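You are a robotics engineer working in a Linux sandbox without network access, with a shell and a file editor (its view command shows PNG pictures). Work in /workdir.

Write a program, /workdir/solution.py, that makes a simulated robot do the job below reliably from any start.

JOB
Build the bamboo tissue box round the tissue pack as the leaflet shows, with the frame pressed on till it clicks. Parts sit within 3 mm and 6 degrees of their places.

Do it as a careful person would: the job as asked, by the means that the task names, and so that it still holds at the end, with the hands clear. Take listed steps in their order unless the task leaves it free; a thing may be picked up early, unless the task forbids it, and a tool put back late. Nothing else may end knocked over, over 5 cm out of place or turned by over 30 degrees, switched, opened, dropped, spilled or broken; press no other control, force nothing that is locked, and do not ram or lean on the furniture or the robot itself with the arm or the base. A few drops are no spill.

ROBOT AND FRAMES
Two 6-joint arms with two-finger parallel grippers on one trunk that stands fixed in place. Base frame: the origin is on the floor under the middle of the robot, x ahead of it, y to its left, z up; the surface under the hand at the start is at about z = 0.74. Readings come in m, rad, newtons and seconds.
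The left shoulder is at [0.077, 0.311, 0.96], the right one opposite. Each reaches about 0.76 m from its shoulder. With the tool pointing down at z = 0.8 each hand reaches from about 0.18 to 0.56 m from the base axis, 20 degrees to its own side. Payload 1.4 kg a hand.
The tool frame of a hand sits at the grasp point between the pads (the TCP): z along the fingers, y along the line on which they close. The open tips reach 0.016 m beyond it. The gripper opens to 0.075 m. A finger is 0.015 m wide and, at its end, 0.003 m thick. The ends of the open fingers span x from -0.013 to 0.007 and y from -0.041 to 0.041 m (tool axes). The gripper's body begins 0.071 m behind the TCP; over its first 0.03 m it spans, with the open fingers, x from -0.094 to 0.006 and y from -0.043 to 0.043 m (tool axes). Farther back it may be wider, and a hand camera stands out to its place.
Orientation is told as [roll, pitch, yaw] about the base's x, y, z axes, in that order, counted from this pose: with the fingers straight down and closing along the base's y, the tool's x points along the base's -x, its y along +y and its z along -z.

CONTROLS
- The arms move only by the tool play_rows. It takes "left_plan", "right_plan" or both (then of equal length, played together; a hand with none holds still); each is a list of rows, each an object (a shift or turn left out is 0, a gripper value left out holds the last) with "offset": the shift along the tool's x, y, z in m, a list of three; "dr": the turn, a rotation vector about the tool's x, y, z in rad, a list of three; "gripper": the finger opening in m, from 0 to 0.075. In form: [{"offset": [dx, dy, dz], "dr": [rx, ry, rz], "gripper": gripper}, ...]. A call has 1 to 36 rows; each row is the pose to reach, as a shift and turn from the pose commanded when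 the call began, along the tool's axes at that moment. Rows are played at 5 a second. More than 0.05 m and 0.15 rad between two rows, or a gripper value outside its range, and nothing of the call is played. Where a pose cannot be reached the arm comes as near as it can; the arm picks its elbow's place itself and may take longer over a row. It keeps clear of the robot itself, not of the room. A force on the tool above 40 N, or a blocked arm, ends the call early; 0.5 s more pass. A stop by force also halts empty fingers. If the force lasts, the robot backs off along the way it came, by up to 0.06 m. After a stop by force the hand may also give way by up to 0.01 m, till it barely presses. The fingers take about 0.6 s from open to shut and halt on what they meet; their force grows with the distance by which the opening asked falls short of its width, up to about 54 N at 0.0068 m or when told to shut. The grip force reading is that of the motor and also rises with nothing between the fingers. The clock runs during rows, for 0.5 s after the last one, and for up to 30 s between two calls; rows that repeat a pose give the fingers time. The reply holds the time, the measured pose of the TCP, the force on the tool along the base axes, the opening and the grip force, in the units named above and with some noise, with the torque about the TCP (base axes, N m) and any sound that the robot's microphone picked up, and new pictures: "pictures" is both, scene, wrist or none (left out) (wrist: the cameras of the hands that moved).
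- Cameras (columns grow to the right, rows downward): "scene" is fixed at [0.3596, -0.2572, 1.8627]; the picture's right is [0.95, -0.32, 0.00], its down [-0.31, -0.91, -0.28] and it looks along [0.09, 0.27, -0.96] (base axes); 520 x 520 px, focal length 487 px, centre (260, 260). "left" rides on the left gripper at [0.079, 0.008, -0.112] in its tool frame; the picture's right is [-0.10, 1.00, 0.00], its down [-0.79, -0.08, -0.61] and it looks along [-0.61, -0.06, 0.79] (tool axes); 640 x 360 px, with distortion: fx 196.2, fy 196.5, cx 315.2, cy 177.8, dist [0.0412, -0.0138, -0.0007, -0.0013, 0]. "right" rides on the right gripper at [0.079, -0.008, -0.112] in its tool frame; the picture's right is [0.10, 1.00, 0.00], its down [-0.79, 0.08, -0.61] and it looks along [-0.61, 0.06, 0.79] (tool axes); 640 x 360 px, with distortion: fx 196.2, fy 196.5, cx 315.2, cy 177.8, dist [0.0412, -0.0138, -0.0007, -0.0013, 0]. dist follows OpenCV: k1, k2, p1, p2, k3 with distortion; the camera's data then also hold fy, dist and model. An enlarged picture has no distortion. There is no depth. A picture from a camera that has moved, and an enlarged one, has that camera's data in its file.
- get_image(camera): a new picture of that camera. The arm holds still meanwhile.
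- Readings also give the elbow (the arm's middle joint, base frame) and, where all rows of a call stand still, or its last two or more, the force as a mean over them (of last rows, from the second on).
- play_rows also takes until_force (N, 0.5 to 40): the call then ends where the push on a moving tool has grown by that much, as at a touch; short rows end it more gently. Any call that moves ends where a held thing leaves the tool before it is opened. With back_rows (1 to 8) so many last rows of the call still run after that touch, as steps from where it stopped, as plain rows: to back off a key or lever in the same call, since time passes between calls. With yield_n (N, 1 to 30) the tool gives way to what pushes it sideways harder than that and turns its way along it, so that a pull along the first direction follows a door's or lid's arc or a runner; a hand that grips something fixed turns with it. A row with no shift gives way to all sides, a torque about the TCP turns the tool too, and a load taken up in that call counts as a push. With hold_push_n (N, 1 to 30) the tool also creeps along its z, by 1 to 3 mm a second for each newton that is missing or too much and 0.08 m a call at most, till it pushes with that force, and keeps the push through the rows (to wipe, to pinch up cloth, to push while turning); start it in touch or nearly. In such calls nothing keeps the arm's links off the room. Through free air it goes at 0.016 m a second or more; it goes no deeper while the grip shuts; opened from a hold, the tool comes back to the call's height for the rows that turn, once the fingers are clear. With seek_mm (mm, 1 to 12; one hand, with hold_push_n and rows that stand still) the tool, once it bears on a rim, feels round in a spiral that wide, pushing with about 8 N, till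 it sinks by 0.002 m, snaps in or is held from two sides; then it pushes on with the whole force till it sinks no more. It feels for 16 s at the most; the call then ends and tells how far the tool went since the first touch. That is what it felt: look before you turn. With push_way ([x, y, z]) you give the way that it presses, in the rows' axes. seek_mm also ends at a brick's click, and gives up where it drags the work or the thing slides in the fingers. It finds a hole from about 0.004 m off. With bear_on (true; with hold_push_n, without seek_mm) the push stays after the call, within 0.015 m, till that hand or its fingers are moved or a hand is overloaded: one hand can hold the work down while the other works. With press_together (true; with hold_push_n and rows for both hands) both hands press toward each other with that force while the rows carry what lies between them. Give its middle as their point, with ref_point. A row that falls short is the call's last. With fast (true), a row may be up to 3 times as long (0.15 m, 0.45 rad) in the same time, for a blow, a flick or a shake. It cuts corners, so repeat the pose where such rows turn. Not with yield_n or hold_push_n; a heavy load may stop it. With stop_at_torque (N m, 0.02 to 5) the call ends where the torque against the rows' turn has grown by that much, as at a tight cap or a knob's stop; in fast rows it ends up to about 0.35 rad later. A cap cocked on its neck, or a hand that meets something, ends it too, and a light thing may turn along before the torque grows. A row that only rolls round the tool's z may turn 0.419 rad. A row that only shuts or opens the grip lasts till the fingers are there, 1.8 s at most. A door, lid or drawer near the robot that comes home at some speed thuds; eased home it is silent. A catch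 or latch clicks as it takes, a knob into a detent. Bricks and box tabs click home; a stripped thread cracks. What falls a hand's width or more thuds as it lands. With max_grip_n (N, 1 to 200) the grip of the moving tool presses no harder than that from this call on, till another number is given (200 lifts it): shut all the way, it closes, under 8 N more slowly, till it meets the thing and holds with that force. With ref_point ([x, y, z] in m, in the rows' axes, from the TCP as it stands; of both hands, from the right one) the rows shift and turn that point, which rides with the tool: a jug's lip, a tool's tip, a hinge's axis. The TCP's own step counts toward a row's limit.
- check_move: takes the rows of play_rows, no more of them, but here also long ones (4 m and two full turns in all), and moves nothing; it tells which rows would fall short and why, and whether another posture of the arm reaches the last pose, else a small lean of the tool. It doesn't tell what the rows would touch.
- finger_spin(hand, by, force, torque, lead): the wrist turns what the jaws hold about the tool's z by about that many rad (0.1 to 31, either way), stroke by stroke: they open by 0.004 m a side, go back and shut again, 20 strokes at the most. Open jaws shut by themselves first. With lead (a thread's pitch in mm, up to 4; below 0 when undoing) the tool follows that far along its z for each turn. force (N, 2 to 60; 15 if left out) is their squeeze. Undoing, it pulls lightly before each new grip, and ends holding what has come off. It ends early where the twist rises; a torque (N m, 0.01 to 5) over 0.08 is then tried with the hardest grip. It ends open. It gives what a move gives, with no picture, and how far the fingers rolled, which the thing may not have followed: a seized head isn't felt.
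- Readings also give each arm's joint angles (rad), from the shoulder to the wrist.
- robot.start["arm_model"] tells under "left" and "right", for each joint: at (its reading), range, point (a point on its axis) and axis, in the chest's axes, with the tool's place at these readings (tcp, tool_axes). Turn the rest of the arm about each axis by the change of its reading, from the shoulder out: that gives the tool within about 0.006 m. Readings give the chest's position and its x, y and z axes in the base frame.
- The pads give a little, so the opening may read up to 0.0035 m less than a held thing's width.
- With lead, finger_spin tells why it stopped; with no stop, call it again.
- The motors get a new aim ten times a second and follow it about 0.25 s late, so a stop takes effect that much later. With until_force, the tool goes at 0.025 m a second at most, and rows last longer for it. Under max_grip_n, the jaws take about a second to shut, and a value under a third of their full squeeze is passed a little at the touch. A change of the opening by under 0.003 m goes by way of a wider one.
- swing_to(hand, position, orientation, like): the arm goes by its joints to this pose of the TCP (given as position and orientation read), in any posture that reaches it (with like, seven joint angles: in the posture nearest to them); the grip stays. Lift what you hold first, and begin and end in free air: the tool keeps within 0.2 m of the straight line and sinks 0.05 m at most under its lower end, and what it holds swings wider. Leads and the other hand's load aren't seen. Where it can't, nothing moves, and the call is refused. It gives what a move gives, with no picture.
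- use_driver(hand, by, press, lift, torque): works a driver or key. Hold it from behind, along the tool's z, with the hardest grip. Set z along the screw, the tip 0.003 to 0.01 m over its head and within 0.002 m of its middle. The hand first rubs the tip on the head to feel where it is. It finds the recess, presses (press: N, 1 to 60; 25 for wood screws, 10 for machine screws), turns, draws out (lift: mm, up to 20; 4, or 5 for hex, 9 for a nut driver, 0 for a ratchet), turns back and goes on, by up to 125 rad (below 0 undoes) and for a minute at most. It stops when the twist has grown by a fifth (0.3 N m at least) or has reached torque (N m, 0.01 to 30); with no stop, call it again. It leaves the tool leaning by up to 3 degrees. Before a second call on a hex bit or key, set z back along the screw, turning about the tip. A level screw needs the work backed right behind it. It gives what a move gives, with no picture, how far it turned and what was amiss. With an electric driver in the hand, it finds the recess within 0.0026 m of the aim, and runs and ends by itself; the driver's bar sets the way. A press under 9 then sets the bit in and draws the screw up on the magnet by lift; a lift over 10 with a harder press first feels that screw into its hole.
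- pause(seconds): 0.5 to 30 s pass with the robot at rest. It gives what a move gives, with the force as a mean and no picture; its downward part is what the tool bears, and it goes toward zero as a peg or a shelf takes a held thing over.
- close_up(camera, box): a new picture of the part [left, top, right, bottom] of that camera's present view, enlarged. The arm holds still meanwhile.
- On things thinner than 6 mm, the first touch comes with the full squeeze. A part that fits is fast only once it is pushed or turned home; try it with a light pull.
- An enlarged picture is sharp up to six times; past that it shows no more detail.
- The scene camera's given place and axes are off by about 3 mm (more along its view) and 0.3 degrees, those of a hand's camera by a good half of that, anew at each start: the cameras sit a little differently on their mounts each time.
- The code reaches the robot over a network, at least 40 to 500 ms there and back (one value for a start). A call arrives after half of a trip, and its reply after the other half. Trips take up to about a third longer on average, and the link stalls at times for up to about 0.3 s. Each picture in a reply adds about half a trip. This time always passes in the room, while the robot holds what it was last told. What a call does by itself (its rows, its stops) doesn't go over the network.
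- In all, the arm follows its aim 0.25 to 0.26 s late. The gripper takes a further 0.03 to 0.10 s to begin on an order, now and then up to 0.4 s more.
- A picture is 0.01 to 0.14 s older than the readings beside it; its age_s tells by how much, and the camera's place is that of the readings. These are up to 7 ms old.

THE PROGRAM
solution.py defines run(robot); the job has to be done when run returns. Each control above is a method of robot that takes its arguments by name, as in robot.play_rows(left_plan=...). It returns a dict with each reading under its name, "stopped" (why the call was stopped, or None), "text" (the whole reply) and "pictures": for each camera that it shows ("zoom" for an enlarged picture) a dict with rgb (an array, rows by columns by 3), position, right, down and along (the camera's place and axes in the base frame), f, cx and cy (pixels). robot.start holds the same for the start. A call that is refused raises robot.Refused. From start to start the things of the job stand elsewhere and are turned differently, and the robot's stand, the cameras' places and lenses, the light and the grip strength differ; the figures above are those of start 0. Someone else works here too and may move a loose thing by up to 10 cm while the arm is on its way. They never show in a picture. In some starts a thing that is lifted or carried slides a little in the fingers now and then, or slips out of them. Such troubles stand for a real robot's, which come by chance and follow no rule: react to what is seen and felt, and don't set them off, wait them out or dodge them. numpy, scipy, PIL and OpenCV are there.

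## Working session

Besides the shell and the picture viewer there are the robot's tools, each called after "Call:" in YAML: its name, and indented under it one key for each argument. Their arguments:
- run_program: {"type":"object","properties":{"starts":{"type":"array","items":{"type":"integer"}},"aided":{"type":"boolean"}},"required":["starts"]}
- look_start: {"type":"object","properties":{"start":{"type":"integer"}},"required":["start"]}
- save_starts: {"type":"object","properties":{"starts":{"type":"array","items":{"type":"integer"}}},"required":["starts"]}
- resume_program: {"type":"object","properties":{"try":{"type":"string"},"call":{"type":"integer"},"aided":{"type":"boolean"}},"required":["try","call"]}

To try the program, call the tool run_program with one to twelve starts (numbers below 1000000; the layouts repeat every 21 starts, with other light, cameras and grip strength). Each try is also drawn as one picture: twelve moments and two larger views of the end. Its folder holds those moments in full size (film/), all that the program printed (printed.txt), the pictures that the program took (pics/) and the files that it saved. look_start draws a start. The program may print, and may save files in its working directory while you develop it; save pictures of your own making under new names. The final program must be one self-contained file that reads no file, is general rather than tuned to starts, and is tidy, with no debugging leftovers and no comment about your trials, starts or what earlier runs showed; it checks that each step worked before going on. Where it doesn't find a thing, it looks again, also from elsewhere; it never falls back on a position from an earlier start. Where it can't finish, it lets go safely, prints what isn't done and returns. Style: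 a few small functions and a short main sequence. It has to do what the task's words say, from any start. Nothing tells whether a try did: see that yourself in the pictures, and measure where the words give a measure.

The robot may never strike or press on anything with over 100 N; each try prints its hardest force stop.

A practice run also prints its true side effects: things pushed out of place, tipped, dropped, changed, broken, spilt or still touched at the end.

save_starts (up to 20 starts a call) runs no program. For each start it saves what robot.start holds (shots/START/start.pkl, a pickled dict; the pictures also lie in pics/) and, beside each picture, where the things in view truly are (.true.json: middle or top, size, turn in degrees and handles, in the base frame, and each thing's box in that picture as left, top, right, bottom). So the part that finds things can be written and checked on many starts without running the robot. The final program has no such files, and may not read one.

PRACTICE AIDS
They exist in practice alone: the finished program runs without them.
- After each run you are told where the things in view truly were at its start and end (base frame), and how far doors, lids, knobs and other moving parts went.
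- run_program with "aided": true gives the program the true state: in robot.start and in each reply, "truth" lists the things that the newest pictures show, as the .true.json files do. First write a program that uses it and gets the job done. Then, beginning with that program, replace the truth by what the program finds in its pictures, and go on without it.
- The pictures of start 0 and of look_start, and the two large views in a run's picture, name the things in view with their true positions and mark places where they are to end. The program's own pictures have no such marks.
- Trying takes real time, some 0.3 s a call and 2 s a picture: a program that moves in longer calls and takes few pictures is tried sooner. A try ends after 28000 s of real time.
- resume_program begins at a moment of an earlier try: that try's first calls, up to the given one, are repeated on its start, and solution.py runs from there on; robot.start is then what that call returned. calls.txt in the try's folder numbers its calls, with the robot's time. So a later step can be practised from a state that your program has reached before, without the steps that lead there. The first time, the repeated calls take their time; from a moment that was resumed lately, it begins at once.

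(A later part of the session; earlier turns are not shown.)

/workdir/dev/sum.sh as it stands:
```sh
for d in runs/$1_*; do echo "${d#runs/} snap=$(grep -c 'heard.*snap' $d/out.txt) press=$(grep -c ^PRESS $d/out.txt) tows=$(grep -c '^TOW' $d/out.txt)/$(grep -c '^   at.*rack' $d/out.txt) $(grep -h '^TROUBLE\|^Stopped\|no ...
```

Call:
run_program:
  starts: [333,354,345,346,347,348,349,350,351,352,353,355]
  aided: true

```text
start 333: the program ran to its end; ended at 878 s after 524 calls; force stops 0; side effects: none; picture: runs/045_start333/film.png
truly, at the start (base frame, m): floor board middle [0.46, 0.102, 0.751], turned 74.0 degrees; grooved post middle [0.496, 0.41, 0.794], turned -87.0 degrees; grooved post middle [0.499, 0.355, 0.794], turned 3.0 degrees; grooved post middle [0.502, 0.3, 0.794], turned 3.0 degrees; grooved post middle [0.506, 0.245, 0.794], turned 93.0 degrees; short panel middle [0.452, -0.095, 0.783], turned -90.0 degrees; short panel middle [0.494, -0.095, 0.783], turned -90.0 degrees; long panel middle [0.536, -0.095, 0.783], turned -90.0 degrees; long panel middle [0.578, -0.095, 0.783], turned -90.0 degrees; tissue pack middle [0.683, 0.307, 0.765], turned -19.0 degrees; press plate middle [0.609, 0.494, 0.745], turned 78.0 degrees; slotted lid middle [0.664, 0.147, 0.747], turned 69.0 degrees; box frame middle [0.582, -0.296, 0.746], turned 143.0 degrees; post stand middle [0.501, 0.327, 0.749], turned -87.0 degrees; panel rack middle [0.515, -0.095, 0.75], turned -90.0 degrees
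truly, at the end (base frame, m): floor board middle [0.303, 0.003, 0.751], turned 45.0 degrees; grooved post middle [0.291, -0.077, 0.792], turned -135.0 degrees; grooved post middle [0.383, 0.013, 0.792], turned -45.0 degrees; grooved post middle [0.314, 0.083, 0.792], turned 45.0 degrees; grooved post middle [0.222, -0.007, 0.792], turned 136.0 degrees; short panel middle [0.257, -0.042, 0.793], turned 136.0 degrees; short panel middle [0.349, 0.048, 0.793], turned 135.0 degrees; long panel middle [0.337, -0.031, 0.793], turned -135.0 degrees; long panel middle [0.268, 0.039, 0.793], turned -135.0 degrees; tissue pack middle [0.304, 0.004, 0.781], turned -135.0 degrees; press plate middle [0.305, 0.005, 0.811], turned -135.0 degrees; slotted lid middle [0.303, 0.003, 0.844], turned 45.0 degrees; box frame middle [0.303, 0.003, 0.837], turned -135.0 degrees

start 354: the program ran to its end; ended at 892 s after 474 calls; force stops 0; side effects: none; picture: runs/045_start354/film.png
truly, at the start (base frame, m): floor board middle [0.46, 0.102, 0.751], turned 74.0 degrees; grooved post middle [0.496, 0.41, 0.794], turned -87.0 degrees; grooved post middle [0.499, 0.355, 0.794], turned 3.0 degrees; grooved post middle [0.502, 0.3, 0.794], turned 3.0 degrees; grooved post middle [0.506, 0.245, 0.794], turned 93.0 degrees; short panel middle [0.452, -0.095, 0.783], turned -90.0 degrees; short panel middle [0.494, -0.095, 0.783], turned -90.0 degrees; long panel middle [0.536, -0.095, 0.783], turned -90.0 degrees; long panel middle [0.578, -0.095, 0.783], turned -90.0 degrees; tissue pack middle [0.683, 0.307, 0.765], turned -19.0 degrees; press plate middle [0.609, 0.494, 0.745], turned 78.0 degrees; slotted lid middle [0.664, 0.147, 0.747], turned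 69.0 degrees; box frame middle [0.582, -0.296, 0.746], turned 143.0 degrees; post stand middle [0.501, 0.327, 0.749], turned -87.0 degrees
truly, at the end (base frame, m): floor board middle [0.304, 0.0, 0.751], turned 45.0 degrees; grooved post middle [0.293, -0.079, 0.792], turned -135.0 degrees; grooved post middle [0.384, 0.011, 0.792], turned -45.0 degrees; grooved post middle [0.315, 0.081, 0.792], turned 45.0 degrees; grooved post middle [0.224, -0.01, 0.792], turned 135.0 degrees; short panel middle [0.258, -0.045, 0.793], turned 135.0 degrees; short panel middle [0.349, 0.046, 0.793], turned 135.0 degrees; long panel middle [0.339, -0.034, 0.793], turned -135.0 degrees; long panel middle [0.27, 0.036, 0.793], turned -135.0 degrees; tissue pack middle [0.305, 0.0, 0.781], turned -135.0 degrees; press plate middle [0.304, 0.001, 0.811], turned -135.0 degrees; slotted lid middle [0.304, 0.001, 0.844], turned 45.0 degrees; box frame middle [0.304, 0.0, 0.837], turned -135.0 degrees

start 345: the program ran to its end; ended at 822 s after 489 calls; force stops 0; side effects: none; picture: runs/045_start345/film.png
truly, at the start (base frame, m): floor board middle [0.519, 0.055, 0.751], turned -9.0 degrees; grooved post middle [0.391, 0.372, 0.794], turned -108.0 degrees; grooved post middle [0.373, 0.32, 0.794], turned -18.0 degrees; grooved post middle [0.356, 0.268, 0.794], turned -18.0 degrees; grooved post middle [0.339, 0.215, 0.794], turned 72.0 degrees; short panel middle [0.469, -0.148, 0.783], turned -93.0 degrees; short panel middle [0.511, -0.15, 0.783], turned -93.0 degrees; long panel middle [0.553, -0.152, 0.783], turned -93.0 degrees; long panel middle [0.595, -0.155, 0.783], turned -93.0 degrees; tissue pack middle [0.704, 0.236, 0.765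], turned -89.0 degrees; press plate middle [0.669, 0.443, 0.745], turned 174.0 degrees; slotted lid middle [0.566, 0.249, 0.747], turned 65.0 degrees; box frame middle [0.486, -0.352, 0.746], turned -141.0 degrees; panel rack middle [0.532, -0.151, 0.75], turned -93.0 degrees; post stand middle [0.365, 0.294, 0.749], turned -108.0 degrees
truly, at the end (base frame, m): floor board middle [0.302, 0.0, 0.751], turned 45.0 degrees; grooved post middle [0.222, -0.011, 0.792], turned 135.0 degrees; grooved post middle [0.312, 0.08, 0.792], turned 44.0 degrees; grooved post middle [0.382, 0.011, 0.792], turned -45.0 degrees; grooved post middle [0.292, -0.08, 0.792], turned -134.0 degrees; short panel middle [0.256, -0.045, 0.793], turned 136.0 degrees; short panel middle [0.348, 0.046, 0.793], turned 136.0 degrees; long panel middle [0.337, -0.034, 0.793], turned 45.0 degrees; long panel middle [0.266, 0.034, 0.793], turned 45.0 degrees; tissue pack middle [0.301, -0.001, 0.781], turned 45.0 degrees; press plate middle [0.302, 0.0, 0.811], turned 45.0 degrees; slotted lid middle [0.302, 0.0, 0.844], turned 45.0 degrees; box frame middle [0.302, 0.0, 0.837], turned -135.0 degrees

start 346: the program ran to its end; ended at 937 s after 457 calls; force stops 0; side effects: none; picture: runs/045_start346/film.png
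truly, at the start (base frame, m): floor board middle [0.36, 0.062, 0.751], turned -177.0 degrees; grooved post middle [0.37, 0.327, 0.794], turned -65.0 degrees; grooved post middle [0.393, 0.277, 0.794], turned 25.0 degrees; grooved post middle [0.416, 0.227, 0.794], turned 25.0 degrees; grooved post middle [0.439, 0.177, 0.794], turned 115.0 degrees; short panel middle [0.452, -0.095, 0.783], turned -90.0 degrees; short panel middle [0.494, -0.095, 0.783], turned -90.0 degrees; long panel middle [0.536, -0.095, 0.783], turned -90.0 degrees; long panel middle [0.578, -0.095, 0.783], turned -90.0 degrees; tissue pack middle [0.6, 0.29, 0.765], turned -84.0 degrees; press plate middle [0.643, 0.446, 0.745], turned 46.0 degrees; slotted lid middle [0.552, 0.065, 0.747], turned -105.0 degrees; box frame middle [0.486, -0.279, 0.746], turned 83.0 degrees; post stand middle [0.405, 0.252, 0.749], turned -65.0 degrees; panel rack middle [0.515, -0.095, 0.75], turned -90.0 degrees
truly, at the end (base frame, m): floor board middle [0.308, 0.003, 0.751], turned -135.0 degrees; grooved post middle [0.297, -0.077, 0.792], turned -135.0 degrees; grooved post middle [0.388, 0.013, 0.792], turned -46.0 degrees; grooved post middle [0.319, 0.083, 0.792], turned 45.0 degrees; grooved post middle [0.228, -0.007, 0.792], turned 135.0 degrees; short panel middle [0.262, -0.042, 0.793], turned 134.0 degrees; short panel middle [0.354, 0.048, 0.793], turned 134.0 degrees; long panel middle [0.342, -0.032, 0.793], turned 45.0 degrees; long panel middle [0.275, 0.038, 0.793], turned -135.0 degrees; tissue pack middle [0.31, 0.005, 0.781], turned 44.0 degrees; press plate middle [0.312, 0.007, 0.811], turned -136.0 degrees; slotted lid middle [0.308, 0.003, 0.844], turned -136.0 degrees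; box frame middle [0.308, 0.003, 0.837], turned 45.0 degrees

start 347: the program ran to its end; ended at 904 s after 462 calls; force stops 0; side effects: none; picture: runs/045_start347/film.png
truly, at the start (base frame, m): floor board middle [0.372, 0.042, 0.751], turned 107.0 degrees; grooved post middle [0.398, 0.44, 0.794], turned -95.0 degrees; grooved post middle [0.393, 0.385, 0.794], turned -5.0 degrees; grooved post middle [0.388, 0.33, 0.794], turned -5.0 degrees; grooved post middle [0.384, 0.275, 0.794], turned 85.0 degrees; short panel middle [0.501, -0.084, 0.783], turned -85.0 degrees; short panel middle [0.543, -0.08, 0.783], turned -85.0 degrees; long panel middle [0.584, -0.076, 0.783], turned -85.0 degrees; long panel middle [0.626, -0.073, 0.783], turned -85.0 degrees; tissue pack middle [0.527, 0.404, 0.765], turned -11.0 degrees; press plate middle [0.686, 0.436, 0.745], turned 125.0 degrees; slotted lid middle [0.557, 0.188, 0.747], turned -13.0 degrees; box frame middle [0.607, -0.268, 0.746], turned -162.0 degrees; post stand middle [0.391, 0.357, 0.749], turned -95.0 degrees
truly, at the end (base frame, m): floor board middle [0.299, -0.001, 0.751], turned -135.0 degrees; grooved post middle [0.219, -0.011, 0.792], turned 133.0 degrees; grooved post middle [0.31, 0.079, 0.792], turned 45.0 degrees; grooved post middle [0.379, 0.01, 0.792], turned -45.0 degrees; grooved post middle [0.288, -0.081, 0.792], turned -133.0 degrees; short panel middle [0.253, -0.046, 0.793], turned -45.0 degrees; short panel middle [0.344, 0.045, 0.793], turned 134.0 degrees; long panel middle [0.333, -0.034, 0.793], turned 45.0 degrees; long panel middle [0.265, 0.034, 0.793], turned 45.0 degrees; tissue pack middle [0.299, -0.001, 0.781], turned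 45.0 degrees; press plate middle [0.299, -0.001, 0.811], turned -135.0 degrees; slotted lid middle [0.298, -0.001, 0.844], turned 45.0 degrees; box frame middle [0.299, -0.001, 0.837], turned -135.0 degrees

start 348: the program ran to its end; ended at 814 s after 468 calls; force stops 0; side effects: none; picture: runs/045_start348/film.png
truly, at the start (base frame, m): floor board middle [0.322, -0.024, 0.751], turned 163.0 degrees; grooved post middle [0.49, 0.313, 0.794], turned -75.0 degrees; grooved post middle [0.504, 0.26, 0.794], turned 15.0 degrees; grooved post middle [0.518, 0.206, 0.794], turned 15.0 degrees; grooved post middle [0.532, 0.153, 0.794], turned 105.0 degrees; short panel middle [0.488, -0.199, 0.783], turned -88.0 degrees; short panel middle [0.53, -0.197, 0.783], turned -88.0 degrees; long panel middle [0.572, -0.195, 0.783], turned -88.0 degrees; long panel middle [0.614, -0.194, 0.783], turned -88.0 degrees; tissue pack middle [0.665, 0.329, 0.765], turned 145.0 degrees; press plate middle [0.503, 0.452, 0.745], turned 81.0 degrees; slotted lid middle [0.621, 0.013, 0.747], turned -101.0 degrees; box frame middle [0.614, -0.364, 0.746], turned -84.0 degrees; post stand middle [0.511, 0.233, 0.749], turned -75.0 degrees
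truly, at the end (base frame, m): floor board middle [0.307, 0.001, 0.751], turned -135.0 degrees; grooved post middle [0.295, -0.079, 0.792], turned -135.0 degrees; grooved post middle [0.226, -0.009, 0.792], turned 135.0 degrees; short panel middle [0.261, -0.044, 0.793], turned 135.0 degrees; short panel middle [0.353, 0.046, 0.793], turned 134.0 degrees; long panel middle [0.341, -0.033, 0.793], turned 45.0 degrees; long panel middle [0.272, 0.035, 0.793], turned 45.0 degrees; tissue pack middle [0.307, 0.001, 0.781], turned 45.0 degrees; press plate middle [0.306, 0.0, 0.811], turned 45.0 degrees; slotted lid middle [0.307, 0.0, 0.844], turned -135.0 degrees; box frame middle [0.307, 0.001, 0.837], turned -135.0 degrees

start 349: the program ran to its end; ended at 804 s after 494 calls; force stops 0; side effects: none; picture: runs/045_start349/film.png
truly, at the start (base frame, m): floor board middle [0.468, -0.092, 0.751], turned 14.0 degrees; grooved post middle [0.456, 0.193, 0.794], turned -58.0 degrees; grooved post middle [0.485, 0.146, 0.794], turned 32.0 degrees; grooved post middle [0.514, 0.099, 0.794], turned 32.0 degrees; grooved post middle [0.542, 0.052, 0.794], turned 122.0 degrees; short panel middle [0.435, -0.258, 0.783], turned -87.0 degrees; short panel middle [0.477, -0.255, 0.783], turned -87.0 degrees; long panel middle [0.519, -0.253, 0.783], turned -87.0 degrees; long panel middle [0.561, -0.251, 0.783], turned -87.0 degrees; tissue pack middle [0.383, 0.368, 0.765], turned 2.0 degrees; press plate middle [0.724, 0.08, 0.745], turned -92.0 degrees; slotted lid middle [0.71, 0.363, 0.747], turned -59.0 degrees; box frame middle [0.57, -0.418, 0.746], turned -15.0 degrees; panel rack middle [0.498, -0.254, 0.75], turned -87.0 degrees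; post stand middle [0.499, 0.123, 0.749], turned -58.0 degrees
truly, at the end (base frame, m): floor board middle [0.295, -0.004, 0.751], turned 45.0 degrees; grooved post middle [0.284, -0.084, 0.792], turned -135.0 degrees; grooved post middle [0.375, 0.006, 0.792], turned -45.0 degrees; grooved post middle [0.306, 0.076, 0.792], turned 45.0 degrees; grooved post middle [0.215, -0.014, 0.792], turned 135.0 degrees; short panel middle [0.25, -0.049, 0.793], turned 135.0 degrees; short panel middle [0.341, 0.041, 0.793], turned 135.0 degrees; long panel middle [0.329, -0.039, 0.793], turned 45.0 degrees; long panel middle [0.26, 0.03, 0.793], turned 45.0 degrees; tissue pack middle [0.294, -0.005, 0.781], turned 45.0 degrees; press plate middle [0.294, -0.004, 0.811], turned 45.0 degrees; slotted lid middle [0.295, -0.005, 0.844], turned 45.0 degrees; box frame middle [0.295, -0.004, 0.837], turned 45.0 degrees

start 350: the program ran to its end; ended at 984 s after 477 calls; force stops 0; side effects: none; picture: runs/045_start350/film.png
truly, at the start (base frame, m): floor board middle [0.385, -0.03, 0.751], turned 101.0 degrees; grooved post middle [0.465, 0.427, 0.794], turned -90.0 degrees; grooved post middle [0.465, 0.372, 0.794], turned 0.0 degrees; grooved post middle [0.465, 0.317, 0.794], turned 0.0 degrees; grooved post middle [0.465, 0.262, 0.794], turned 90.0 degrees; short panel middle [0.537, -0.106, 0.783], turned -60.0 degrees; short panel middle [0.574, -0.085, 0.783], turned -60.0 degrees; long panel middle [0.61, -0.064, 0.783], turned -60.0 degrees; long panel middle [0.647, -0.043, 0.783], turned -60.0 degrees; tissue pack middle [0.422, 0.159, 0.765], turned 140.0 degrees; press plate middle [0.546, 0.309, 0.745], turned 88.0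 degrees; slotted lid middle [0.649, 0.379, 0.747], turned -88.0 degrees; box frame middle [0.549, -0.305, 0.746], turned 20.0 degrees; post stand middle [0.465, 0.345, 0.749], turned -90.0 degrees
truly, at the end (base frame, m): floor board middle [0.299, 0.001, 0.751], turned -135.0 degrees; grooved post middle [0.288, -0.079, 0.792], turned -135.0 degrees; grooved post middle [0.379, 0.012, 0.792], turned -45.0 degrees; grooved post middle [0.31, 0.081, 0.792], turned 44.0 degrees; grooved post middle [0.219, -0.009, 0.792], turned 135.0 degrees; short panel middle [0.253, -0.043, 0.793], turned 135.0 degrees; short panel middle [0.345, 0.047, 0.793], turned 135.0 degrees; long panel middle [0.334, -0.033, 0.793], turned -135.0 degrees; tissue pack middle [0.301, 0.002, 0.781], turned -135.0 degrees; press plate middle [0.299, 0.0, 0.811], turned -135.0 degrees; slotted lid middle [0.299, 0.002, 0.844], turned 45.0 degrees; box frame middle [0.299, 0.001, 0.837], turned 45.0 degrees

start 351: the program ran to its end; ended at 1053 s after 653 calls; force stops 0; side effects: none; picture: runs/045_start351/film.png
truly, at the start (base frame, m): floor board middle [0.478, -0.103, 0.751], turned -151.0 degrees; grooved post middle [0.52, 0.195, 0.794], turned -78.0 degrees; grooved post middle [0.532, 0.141, 0.794], turned 12.0 degrees; grooved post middle [0.544, 0.087, 0.794], turned 12.0 degrees; grooved post middle [0.556, 0.034, 0.794], turned 102.0 degrees; short panel middle [0.394, -0.307, 0.783], turned -79.0 degrees; short panel middle [0.436, -0.298, 0.783], turned -79.0 degrees; long panel middle [0.477, -0.29, 0.783], turned -79.0 degrees; long panel middle [0.518, -0.282, 0.783], turned -79.0 degrees; tissue pack middle [0.678, -0.037, 0.765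], turned 49.0 degrees; press plate middle [0.278, 0.019, 0.745], turned -54.0 degrees; slotted lid middle [0.752, 0.171, 0.747], turned -106.0 degrees; box frame middle [0.43, -0.457, 0.746], turned 177.0 degrees; panel rack middle [0.456, -0.294, 0.75], turned -79.0 degrees; post stand middle [0.538, 0.114, 0.749], turned -78.0 degrees
truly, at the end (base frame, m): floor board middle [0.3, -0.009, 0.751], turned -135.0 degrees; grooved post middle [0.29, -0.09, 0.792], turned -135.0 degrees; grooved post middle [0.38, 0.002, 0.792], turned -45.0 degrees; grooved post middle [0.31, 0.071, 0.792], turned 45.0 degrees; grooved post middle [0.22, -0.021, 0.792], turned 135.0 degrees; short panel middle [0.255, -0.056, 0.793], turned 136.0 degrees; short panel middle [0.345, 0.037, 0.793], turned 135.0 degrees; long panel middle [0.336, -0.044, 0.793], turned 45.0 degrees; long panel middle [0.426, -0.316, 0.762], turned -79.0 degrees; tissue pack middle [0.3, -0.009, 0.781], turned 46.0 degrees; press plate middle [0.299, -0.01, 0.811], turned 45.0 degrees; slotted lid middle [0.672, 0.213, 0.747], turned -110.0 degrees; box frame middle [0.43, -0.457, 0.746], turned 177.0 degrees

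start 352: the program ran to its end; ended at 1076 s after 583 calls; force stops 0; side effects: none; picture: runs/045_start352/film.png
truly, at the start (base frame, m): floor board middle [0.58, 0.128, 0.751], turned 157.0 degrees; grooved post middle [0.463, 0.453, 0.794], turned -99.0 degrees; grooved post middle [0.455, 0.398, 0.794], turned -9.0 degrees; grooved post middle [0.447, 0.344, 0.794], turned -9.0 degrees; grooved post middle [0.438, 0.289, 0.794], turned 81.0 degrees; short panel middle [0.463, -0.08, 0.783], turned -91.0 degrees; short panel middle [0.505, -0.08, 0.783], turned -91.0 degrees; long panel middle [0.547, -0.081, 0.783], turned -91.0 degrees; long panel middle [0.589, -0.082, 0.783], turned -91.0 degrees; tissue pack middle [0.415, 0.186, 0.765], turned -85.0 degrees; press plate middle [0.711, 0.362, 0.745], turned 24.0 degrees; slotted lid middle [0.76, 0.052, 0.747], turned 97.0 degrees; box frame middle [0.567, -0.287, 0.746], turned 94.0 degrees; post stand middle [0.451, 0.371, 0.749], turned -99.0 degrees
truly, at the end (base frame, m): floor board middle [0.302, 0.001, 0.751], turned 45.0 degrees; grooved post middle [0.222, -0.009, 0.792], turned 135.0 degrees; grooved post middle [0.382, 0.012, 0.792], turned -45.0 degrees; grooved post middle [0.291, -0.079, 0.792], turned -135.0 degrees; grooved post middle [0.312, 0.082, 0.792], turned 44.0 degrees; short panel middle [0.347, 0.047, 0.793], turned -46.0 degrees; short panel middle [0.256, -0.044, 0.793], turned -45.0 degrees; long panel middle [0.336, -0.033, 0.793], turned -135.0 degrees; long panel middle [0.267, 0.037, 0.793], turned -135.0 degrees; tissue pack middle [0.301, 0.001, 0.781], turned 45.0 degrees; press plate middle [0.303, 0.003, 0.811], turned -135.0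 degrees; slotted lid middle [0.301, 0.001, 0.844], turned 45.0 degrees; box frame middle [0.302, 0.001, 0.837], turned 45.0 degrees

start 353: the program ran to its end; ended at 835 s after 517 calls; force stops 0; side effects: none; picture: runs/045_start353/film.png
truly, at the start (base frame, m): floor board middle [0.619, -0.023, 0.751], turned 118.0 degrees; grooved post middle [0.457, 0.354, 0.794], turned -110.0 degrees; grooved post middle [0.439, 0.302, 0.794], turned -20.0 degrees; grooved post middle [0.42, 0.25, 0.794], turned -20.0 degrees; grooved post middle [0.402, 0.198, 0.794], turned 70.0 degrees; short panel middle [0.451, -0.218, 0.783], turned -94.0 degrees; short panel middle [0.492, -0.221, 0.783], turned -94.0 degrees; long panel middle [0.534, -0.224, 0.783], turned -94.0 degrees; long panel middle [0.576, -0.228, 0.783], turned -94.0 degrees; tissue pack middle [0.565, 0.184, 0.765], turned 135.0 degrees; press plate middle [0.678, 0.44, 0.745], turned -180.0 degrees; slotted lid middle [0.71, 0.16, 0.747], turned 93.0 degrees; box frame middle [0.477, -0.422, 0.746], turned 19.0 degrees; post stand middle [0.429, 0.276, 0.749], turned -110.0 degrees; panel rack middle [0.513, -0.223, 0.75], turned -94.0 degrees
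truly, at the end (base frame, m): floor board middle [0.308, 0.001, 0.751], turned -135.0 degrees; grooved post middle [0.228, -0.01, 0.792], turned 135.0 degrees; grooved post middle [0.388, 0.012, 0.792], turned -45.0 degrees; grooved post middle [0.298, -0.079, 0.792], turned -135.0 degrees; short panel middle [0.263, -0.044, 0.793], turned 136.0 degrees; short panel middle [0.353, 0.047, 0.793], turned 135.0 degrees; long panel middle [0.343, -0.034, 0.793], turned 45.0 degrees; long panel middle [0.273, 0.035, 0.793], turned 45.0 degrees; tissue pack middle [0.308, 0.001, 0.781], turned -135.0 degrees; press plate middle [0.309, 0.001, 0.811], turned 45.0 degrees; slotted lid middle [0.308, 0.001, 0.844], turned -135.0 degrees; box frame middle [0.308, 0.001, 0.837], turned 45.0 degrees

start 355: the program ran to its end; ended at 541 s after 318 calls; force stops 0; side effects: none; picture: runs/045_start355/film.png
truly, at the start (base frame, m): floor board middle [0.613, 0.123, 0.751], turned 107.0 degrees; grooved post middle [0.472, 0.428, 0.794], turned -87.0 degrees; grooved post middle [0.475, 0.373, 0.794], turned 3.0 degrees; grooved post middle [0.478, 0.318, 0.794], turned 3.0 degrees; grooved post middle [0.482, 0.263, 0.794], turned 93.0 degrees; short panel middle [0.47, -0.078, 0.783], turned -93.0 degrees; short panel middle [0.512, -0.08, 0.783], turned -93.0 degrees; long panel middle [0.554, -0.083, 0.783], turned -93.0 degrees; long panel middle [0.596, -0.085, 0.783], turned -93.0 degrees; tissue pack middle [0.455, 0.154, 0.765], turned -134.0 degrees; press plate middle [0.342, 0.485, 0.745], turned -37.0 degrees; slotted lid middle [0.631, 0.405, 0.747], turned 112.0 degrees; box frame middle [0.44, -0.299, 0.746], turned 38.0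 degrees; post stand middle [0.477, 0.345, 0.749], turned -87.0 degrees
truly, at the end (base frame, m): floor board middle [0.299, 0.001, 0.751], turned -135.0 degrees; grooved post middle [0.289, -0.079, 0.792], turned -135.0 degrees; grooved post middle [0.379, 0.011, 0.792], turned -45.0 degrees; grooved post middle [0.31, 0.081, 0.792], turned 45.0 degrees; grooved post middle [0.188, 0.029, 0.755], turned -51.0 degrees; short panel middle [0.47, -0.078, 0.783], turned -94.0 degrees; short panel middle [0.512, -0.08, 0.783], turned -93.0 degrees; long panel middle [0.554, -0.083, 0.783], turned -93.0 degrees; long panel middle [0.596, -0.085, 0.783], turned -93.0 degrees; tissue pack middle [0.3, 0.001, 0.781], turned -135.0 degrees; press plate middle [0.295, 0.005, 0.811], turned 45.0 degrees; slotted lid middle [0.631, 0.405, 0.747], turned 112.0 degrees; box frame middle [0.44, -0.299, 0.746], turned 38.0 degrees
```

```bash
cd /workdir && cp dev/solution_041.py solution.py; bash dev/sum.sh 045 | cut -c1-300; for s in 333 354 345 346 347 348 349 350 351 352 353; do echo == $s; sed -n '/===== short/,/===== frame/p' runs/045_start$s/out.txt | grep "INJECT\|  down\|TROUBLE" | awk '/INJECT/{printf "\n %s",$0} /down/{printf " | %s>%s",$2,$4} /TROUBLE/{printf " %s",$0}'; echo; done
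```

```text
045_start333 snap=1 press=0 tows=2/2  1 the board slipped out; 1 the board is not where it was; 1 the board slipped out;
045_start345 snap=1 press=0 tows=2/2 
045_start346 snap=1 press=0 tows=2/2 
045_start347 snap=1 press=0 tows=3/4 
045_start348 snap=1 press=0 tows=2/2 
045_start349 snap=1 press=0 tows=0/0  1 pulled astray;
045_start350 snap=1 press=0 tows=3/5 
045_start351 snap=0 press=0 tows=0/0  4 the long panel does not go in; 1 as the long panel does not go in. Not done: fit lon;
045_start352 snap=1 press=0 tows=2/2  1 the pack is not where it was; 1 the pack slipped out; 1 pulled astray;
045_start353 snap=1 press=0 tows=2/3  1 the lid is not where it was;
045_start354 snap=1 press=1 tows=2/2 
045_start355 snap=0 press=0 tows=0/0  1 the board is not where it was; 1 the way is out of reach; 4 no room above; 1 as no room above. Not done: fit short panel 1 of 2,;
== 333

 INJECT [ 2.57 -1.48  0.  ] | 70>70.3 | -2>7.2 | 70>70.0 | -2>-0.5
 INJECT [-3.79 -1.68  0.  ] | 70>70.9 | -2>0.2
 INJECT [-2.28 -1.9   0.  ] | 70>69.2 | -2>0.3
 INJECT [ 2.63 -1.66  0.  ] | 70>70.2 | -2>1.1
== 354

 INJECT [-3.64 -1.42  0.  ] | 70>73.2 | 70>69.3 | -2>-1.1
 INJECT [-3.36  2.46  0.  ] | 70>74.1 | 70>68.9 | -2>0.3
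 INJECT [ 2.88 -1.89  0.  ] | 70>76.8 | 70>69.7 | -2>0.8
 INJECT [-3.89 -2.43  0.  ] | 70>69.1 | -2>1.1
== 345

 INJECT [-3.48  1.81  0.  ] | 70>74.3 | 70>70.7 | -2>0.0
 INJECT [-3.94 -1.06  0.  ] | 70>71.1 | -2>0.5
 INJECT [3.05 2.47 0.  ] | 70>70.0 | -2>0.5
 INJECT [-2.36  1.22  0.  ] | 70>69.3 | -2>2.1
== 346

 INJECT [ 3.94 -1.7   0.  ] | 70>69.9 | -2>6.4 | 70>70.8 | -2>-0.4
 INJECT [-2.67 -1.75  0.  ] | 70>74.0 | 70>68.7 | -2>0.1
 INJECT [-2.62 -2.    0.  ] | 70>73.7 | 70>68.9 | -2>-0.2
 INJECT [-3.1   1.04  0.  ] | 70>69.8 | -2>2.1
== 347

 INJECT [-3.56 -1.7   0.  ] | 70>70.2 | -2>0.1
 INJECT [2.24 1.89 0.  ] | 70>70.6 | -2>0.3
 INJECT [3.54 1.18 0.  ] | 70>69.1 | -2>0.9
 INJECT [ 2.89 -1.31  0.  ] | 70>71.3 | -2>2.2
== 348

 INJECT [-3.49 -2.13  0.  ] | 70>75.5 | 70>70.3 | -2>0.8
 INJECT [-2.87  1.53  0.  ] | 70>74.7 | 70>69.8 | -2>0.3
 INJECT [2.76 1.12 0.  ] | 70>70.4 | -2>-0.0
 INJECT [ 3.3  -2.17  0.  ] | 70>71.0 | -2>7.8 | 70>69.8 | -2>0.8
== 349

 INJECT [2.41 1.97 0.  ] | 70>75.2 | 70>69.7 | -2>1.3
 INJECT [2.88 1.92 0.  ] | 70>74.4 | 70>70.8 | -2>1.0
 INJECT [-2.33 -1.78  0.  ] | 70>72.6 | 70>69.2 | -2>-0.4
 INJECT [-3.95  1.67  0.  ] | 70>69.7 | -2>1.9
== 350

 INJECT [2.62 2.32 0.  ] | 70>70.2 | -2>0.0
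 INJECT [3.53 1.55 0.  ] | 70>70.2 | -2>1.7
 INJECT [ 3.7 -1.2  0. ] | 70>75.1 | 70>70.0 | -2>0.1
 INJECT [ 3.42 -1.79  0.  ] | 70>68.8 | -2>1.4
== 351

 INJECT [-3.13  1.22  0.  ] | 70>75.2 | 70>70.0 | -2>0.3
 INJECT [-2.85  2.38  0.  ] | 70>69.3 | -2>5.8 | 70>70.2 | -2>1.1
 INJECT [ 3.51 -1.7   0.  ] | 70>74.3 | 70>69.9 | -2>-0.5
 INJECT [-2.98 -2.08  0.  ] | 70>72.4 | -2>19.4 | 70>72.3 | -2>33.9 | 70>69.9 | -2>32.3 | 70>69.8 | -2>68.1 | 70>68.8 | -2>67.5 | 70>69.6 | -2>67.1 | 70>70.4 | -2>70.4 TROUBLE the long panel does not go in | 70>71.0 | -2>71.2 | 70>71.3 | -2>71.2 | 70>71.6 | -2>71.5 | 70>77.2 | 70>76.9 | 70>75.6 | 70>77.8 TROUBLE the long panel does not go in | 70>77.5 | 70>77.2 | 70>76.3 | 70>76.6 | 70>76.9 | 70>77.6 | 70>76.9 TROUBLE the long panel does not go in | 70>77.5 | 70>75.8 | 70>77.2 | 70>77.1 | 70>77.5 | 70>76.9 | 70>76.3 TROUBLE the long panel does not go in
== 352

 INJECT [-3.29 -1.82  0.  ] | 70>75.1 | 70>74.5 | 70>69.6 | -2>0.8
 INJECT [2.88 1.78 0.  ] | 70>75.1 | 70>72.7 | 70>72.2 | -2>0.7
 INJECT [ 2.87 -1.97  0.  ] | 70>69.7 | -2>-0.0
 INJECT [ 2.41 -1.5   0.  ] | 70>70.8 | -2>0.3
== 353

 INJECT [3.45 1.62 0.  ] | 70>73.3 | 70>70.1 | -2>0.3
 INJECT [-4.   -2.29  0.  ] | 70>73.8 | 70>74.3 | 70>73.9 | 70>69.1 | -2>0.3
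 INJECT [-3.33 -1.42  0.  ] | 70>68.3 | -2>0.5
 INJECT [-2.75  1.26  0.  ] | 70>70.7 | -2>5.8 | 70>69.1 | -2>0.7
```

```bash
cd /workdir && sed -n '/===== plate/,$p' runs/045_start355/out.txt | cut -c1-300 | head -90
```

```text
===== plate
PLAN plate ('left', 0.0, array([ 0. ,  0. , 17.1]), 0.0) None
    #212 t348.9 play_ l n2  [0.213, -0.0162, 0.8969] F [-2.4, 2.1, -2.1] gap 0.0343 0.0 
    #213 t354.1 play_ l n23  [0.3395, 0.4924, 0.8939] F [1.4, 1.6, -0.6] gap 0.0661 0.0 
  look048 l tool [-0.6 -0.4  0.6 -0.3  0.   0.2] | plate 0.97/124 [ 0.4  0.2 -0.  -0.  -0.   0.1]
    #216 t357.9 play_ l n9  [0.341, 0.4925, 0.7893] F [-1.4, -0.5, 0.6] gap 0.0661 0.0 
  look049 l tool [ 0.4  0.9 -0.5 -0.1 -0.   0.1] | plate 0.96/156 [-0.2 -0.3 -0.  -0.  -0.  -0. ]
    #219 t360.3 play_ l n2  [0.3405, 0.492, 0.7826] F [-0.1, 0.5, 1.5] gap 0.0661 0.0 
    #220 t362.0 play_ l n6 {'until_force': 12} [0.3407, 0.4925, 0.7583] F [-1.0, 0.3, 1.1] gap 0.0661 0.0 
   at [ 0.1  0.6  0.4 -0.3 -0.   0.3] plate 0.5 0
    #221 t363.5 play_ l n1 {'max_grip_n': 200} [0.3406, 0.4923, 0.7579] F [-0.2, 0.6, 2.8] gap 0.0549 52.2 
    #222 t364.5 play_ l n2  [0.3407, 0.4916, 0.764] F [-0.1, 1.2, -0.4] gap 0.0549 52.0 
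   wide plate 0.91 0.92 0.4 [ 0.6  0.  -0.1  0.   0.5  0.2]
  look050 l tool [0. 0. 0. 0. 0. 0.] | plate 0.91/146 [-0.4  0.3  0.1  0.2  0.4 -0.2] || inhand true [ 2.1  0.6 12.2] est [ 0.3  0.  12. ] tilt 0
    #225 t373.6 play_ l n36  [0.2967, -0.0073, 0.8547] F [0.8, -0.9, 0.9] gap 0.0549 52.1 
    #226 t374.4 play_ l n1  [0.2964, -0.0069, 0.8546] F [0.7, -0.8, 0.0] gap 0.0549 52.1 
   wide plate 0.79 0.78 -0.3 [ 0.4 -0.   0.2 -0.1  0.2  0.2]
  look051 l tool [-0.   0.4  0.1 -0.1  0.1 -0. ] | board 0.97/106 [-0.5 -0.1  0.   0.   0.   0.2] | plate 0.79/121 [-0.3 -0.3 -0.2 -0.1  0.2 -0.2] || inhand true [-1.3  0.8 11.6] est [ 0.2 -0.  12.3] tilt 0
    #229 t377.8 play_ l n5  [0.2956, -0.0075, 0.8345] F [0.4, 0.5, 1.3] gap 0.0549 51.8 
   wide plate 0.72 0.72 0.4 [ 0.5 -0.   0.2 -0.1  0.2  0.2]
  look052 l tool [ 0.5  0.2  0.5 -0.2 -0.   0. ] | board 0.98/105 [-0.3  0.   0.  -0.  -0.  -0. ] | plate 0.72/122 [-0.4 -0.4 -0.2 -0.1  0.2 -0.2] || inhand true [-2.2  1.2 12. ] est [ 0.3 -0.  12.3] tilt 0
    #232 t380.3 play_ l n1  [0.295, -0.0075, 0.8311] F [0.0, -1.0, 0.7] gap 0.0549 52.0 
   tried [ 0.7  0.7 -0.1] grip [ 0.3 -0.   0.2 -0.1  0.3  0.2]
    #233 t381.1 play_ l n1  [0.2958, -0.0084, 0.8285] F [2.1, -1.6, 4.4] gap 0.0549 52.5 
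   down -2 top -0.1 off [0. 0. 0.] [ 0.6 -0.5 -0.3 -0.2  0.1 -0.1] [ 2.1 -1.6  4.4]
    #234 t381.9 play_ l n1 {'until_force': 15} [0.2955, -0.0085, 0.8283] F [1.2, 0.7, 4.1] gap 0.0549 51.5 
   down -2 top -0.2 off [0. 0. 0.] [ 0.3 -0.4 -0.5 -0.2  0.2 -0.1] [ 1.1  -0.12  4.87]
    #235 t382.9 play_ l n1  [0.2951, -0.0081, 0.8278] F [0.7, 0.3, 0.2] gap 0.0658 0.1 
    #236 t384.2 play_ l n4  [0.2947, -0.007, 0.8574] F [0.8, -1.3, -1.4] gap 0.0658 0.0 
  look053 l tool [ 0.   0.3 -0.5 -0.1  0.1 -0. ] | board 0.98/117 [ 0.  -0.3  0.   0.   0.   0.1] | plate 0.82/133 [ 0.4  0.2 -0.3 -0.2  0.3  0. ]
SEATED plate True [ 0.6  0.1 -0.3  0.1  0.3 -0.1]
===== short panel
PLAN short panel ('right', 0.04, array([ 1.79, -0.  , 77.58]), 0.2) None
    #239 t394.1 play_ l n35  [-0.001, 0.5892, 0.9753] F [-0.8, 1.9, 0.3] gap 0.0658 0.1 
    #240 t401.7 play_ r n33  [0.4671, -0.0852, 0.8965] F [3.6, 1.2, 1.0] gap 0.0157 0.0 
  look054 r tool [-1.7  2.3 -0.6 -0.3 -0.   0.1] | rack 0.96/145 [-0.3 -0.1  0.  -0.   0.  -0.4]
    #243 t404.9 play_ r n5  [0.469, -0.0865, 0.8528] F [2.9, 1.3, 0.2] gap 0.0157 0.0 
  look055 r tool [ 0.6 -0.3 -0.1 -0.1 -0.  -0. ] | short panel 0.88/64 [ 0.2  0.3 -0.   0.   0.2  0.2]
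    #246 t407.5 play_ r n2  [0.4686, -0.0864, 0.8467] F [-2.0, 0.1, 0.7] gap 0.0157 0.0 
    #247 t409.2 play_ r n6 {'until_force': 12} [0.4685, -0.086, 0.8232] F [-0.5, 0.5, 0.5] gap 0.0157 0.1 
   at [-0.5  0.3  0.1 -0.  -0.  -0. ] short panel 0.5 0
    #248 t410.4 play_ r n1 {'max_grip_n': 200} [0.4685, -0.086, 0.8229] F [0.8, 0.2, 0.4] gap 0.0028 52.2 
    #249 t412.0 play_ r n5  [0.4686, -0.0857, 0.842] F [0.1, 0.6, -1.5] gap 0.0028 51.7 
   wide short panel 0.93 0.93 0.4 [ 0.6  0.2 -0.6 -0.   0.  -0.1]
  look056 r tool [ 0.3 -0.4 -0.4  0.1  0.2  0. ] | short panel 0.93/53 [-0.2 -0.5  0.1 -0.1  0.   0.1] || inhand true [ 4.6 -0.1 40. ] est [ 7.   0.2 39.6] tilt 0
INJECT [2.81 2.27 0.  ]
    #252 t421.9 play_ r n36  [0.2614, -0.0502, 0.9477] F [1.3, 1.7, 0.0] gap 0.0028 52.2 
    #253 t423.0 play_ r n3  [0.2595, -0.052, 0.9315] F [-1.8, -1.3, -1.1] gap 0.0028 52.1 
   wide short panel 0.9 0.89 0.5 [ 0.6  0.1 -0.5 -0.1  0.   0. ]
  look057 r tool [-0.4 -0.1  1.1  0.2  0.1 -0.1] | board 0.92/120 [ 0.4 -0.4 -0.  -0.  -0.  -0. ] | short panel 0.90/52 [-0.3  0.4 -0.1  0.1 -0.   0. ] || inhand true [ 9.4  2.8 39.2] est [ 7.   0.1 39.8] tilt 0
    #256 t427.0 play_ r n6  [0.26, -0.0523, 0.9113] F [0.1, 1.2, 0.7] gap 0.0028 52.2 
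   wide short panel 0.91 0.91 -0.0 [ 0.1  0.2 -0.1 -0.1 -0.2 -0. ]
  look058 r tool [-0.5  0.6 -0.   0.  -0.   0.1] | board 0.92/124 [ 0.1 -0.2 -0.  -0.  -0.  -0. ] | short panel 0.91/52 [ 0.1  0.2 -0.1 -0.  -0.2  0. ] || inhand true [ 9.5  2.9 39.9] est [ 6.7  0.1 39.9] tilt 0
    #259 t430.2 play_ r n2  [0.2572, -0.0526, 0.9077] F [2.1, 0.3, 3.1] gap 0.0028 52.4 
   tried [3.1 2.6 0.1] grip [ 0.3  0.2 -0.2 -0.1 -0.2 -0. ]
    #260 t431.2 play_ r n2  [0.2572, -0.0531, 0.9038] F [0.6, 0.4, 11.4] gap 0.0028 52.2 
   down 70 top 72.2 off [2.8 2.3 0. ] [ 2.8  2.9 72.1  0.2  0.1  0.1] [ 0.6  0.4 11.4]
    #261 t435.5 play_ r n18 {'until_force': 15} [0.2594, -0.0553, 0.8373] F [0.1, -1.5, 1.8] gap 0.0028 51.9 ["stopped in row 18 (right hand): the force on the tool changed by as much as was asked; the commanded pose now lies on the row's line, as far along as the tool got"]
   down -2 top 6.4 off [2.8 2.3 0. ] [-2.   3.1  5.6  0.   1.1 -0. ] [ 0.1 -1.5  1.8]
    #262 t439.9 play_ r n19  [0.2587, -0.0545, 0.9102] F [-0.4, 0.1, -1.6] gap 0.0028 51.8 
    #263 t440.7 swing r n0  [0.2581, -0.0535, 0.9111] F [0.5, 0.6, 0.2] gap 0.0028 52.2 
    #264 t441.5 play_ r n1  [0.261, -0.0539, 0.911] F [-1.6, -1.3, -0.8] gap 0.0028 52.0 
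   wide short panel 0.41 0.6 5.5 [ 11.6   0.5 -10.7  -0.    4.3   0.2]
SHIFTED short panel
  look059 r tool [-0.   0.3  0.2  0.   0.   0.1] | board 0.86/114 [ 0.1  0.1 -0.  -0.  -0.  -0.2] | short panel 0.60/57 [-9.2  9.9  8.2  3.1  3.  -0.2] || inhand true [29.9  2.4 21.3] est [15.4  0.4 29.7] tilt 46
    #267 t445.1 play_ r n4  [0.2659, -0.059, 0.9013] F [1.1, 0.6, 0.3] gap 0.0028 52.0 
   tried [1.3 0.2 0.2] grip [ 11.8   0.5 -11.   -0.    4.2   0.2]
    #268 t446.1 play_ r n2  [0.2659, -0.0591, 0.8946] F [0.8, -0.4, -0.1] gap 0.0028 52.2 
   down 70 top 70.5 off [ 0.  -0.2 -0. ] [ 0.8  0.4 70.4 -0.1 -0.1  0.2] [ 0.8 -0.4 -0.1]
    #269 t450.1 play_ r n18 {'until_force': 15} [0.2657, -0.059, 0.8384] F [-0.7, -1.4, 0.4] gap 0.0028 51.6 ["stopped in row 17 (right hand): the force on the tool changed by as much as was asked; the commanded pose now lies on the row's line, as far along as the tool got"]
   down -2 top 14.3 off [ 0.  -0.2 -0. ] [ 0.8  0.7 14.2 -0.1 -0.1  0.2] [-0.7 -1.4  0.4]
    #270 t454.1 play_ r n17  [0.2668, -0.0588, 0.9029] F [-1.3, -1.7, -0.2] gap 0.0028 51.3 
    #271 t454.9 swing r n0  [0.2669, -0.0586, 0.903] F [0.3, -0.1, -0.2] gap 0.0028 52.0 
    #272 t455.6 play_ r n1  [0.2667, -0.0584, 0.9034] F [0.1, 1.0, -0.3] gap 0.0028 51.8 
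   wide short panel 0.48 0.64 7.8 [15.7 -0.1 -4.9  0.   9.6  0.1]
SHIFTED short panel
  look060 r tool [ 0.6 -0.8 -0.1  0.   0.  -0.2] | board 0.83/76 [-0.5  0.1  0.  -0.  -0.  -0.1] | short panel 0.64/66 [-11.8  11.5   0.5   6.8   6.9  -0.1] || inhand true [29.2  2.4 21.8] est [25.3  0.4 27. ] tilt 42
    #275 t459.1 play_ r n2  [0.271, -0.0613, 0.906] F [1.9, 2.2, -0.1] gap 0.0028 51.9 
   tried [-0.3 -1.  -0.2] grip [ 27.5   0.5 -16.   -0.   13.9   0.3]
    #276 t460.0 play_ r n2  [0.2706, -0.0625, 0.8984] F [0.2, -0.3, 1.4] gap 0.0028 51.7 
   down 70 top 70.9 off [-1.  -0.6 -0.2] [-0.9  0.3 70.7  0.  -0.3 -0.4] [ 0.2 -0.3  1.4]
    #277 t464.1 play_ r n18 {'until_force': 15} [0.2708, -0.0613, 0.841] F [-0.6, -1.2, 1.5] gap 0.0028 52.3 ["stopped in row 17 (right hand): the force on the tool changed by as much as was asked; the commanded pose now lies on the row's line, as far along as the tool got"]
   down -2 top 13.2 off [-1.  -0.6 -0.2] [-0.7 -0.5 13.2 -0.  -0.  -0.2] [-0.6 -1.2  1.5]
    #278 t468.1 play_ r n17  [0.2716, -0.0623, 0.9065] F [0.2, 0.7, -1.5] gap 0.0028 52.3 
    #279 t468.9 swing r n0  [0.2715, -0.0616, 0.9072] F [0.5, 0.9, -0.4] gap 0.0028 52.2 
    #280 t469.7 play_ r n1  [0.2705, -0.0615, 0.9076] F [0.7, 1.4, -1.1] gap 0.0028 51.9 
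   wide short panel 0.54 0.69 -4.9 [ 5.9  0.4 -7.6 -0.7 13.7  0.3]
   wide short panel 0.54 0.66 -1.9 [ 14.3  -0.2 -14.2  -0.1  29.   -0. ]
  look061 r tool [ 0.2  0.2 -0.   0.2 -0.   0. ] | board 0.83/43 [-0.1 -0.2  0.   0.   0.   0. ] | short panel 0.54/73 [ 0.2  0.4  0.1  0.3 -0.  -0.3] || inhand true [29.2  3.  21.7] est [25.4  0.6 26.9] tilt 32
    #283 t473.3 play_ r n1  [0.2706, -0.062, 0.9048] F [1.3, 0.7, -0.2] gap 0.0028 52.5 
```

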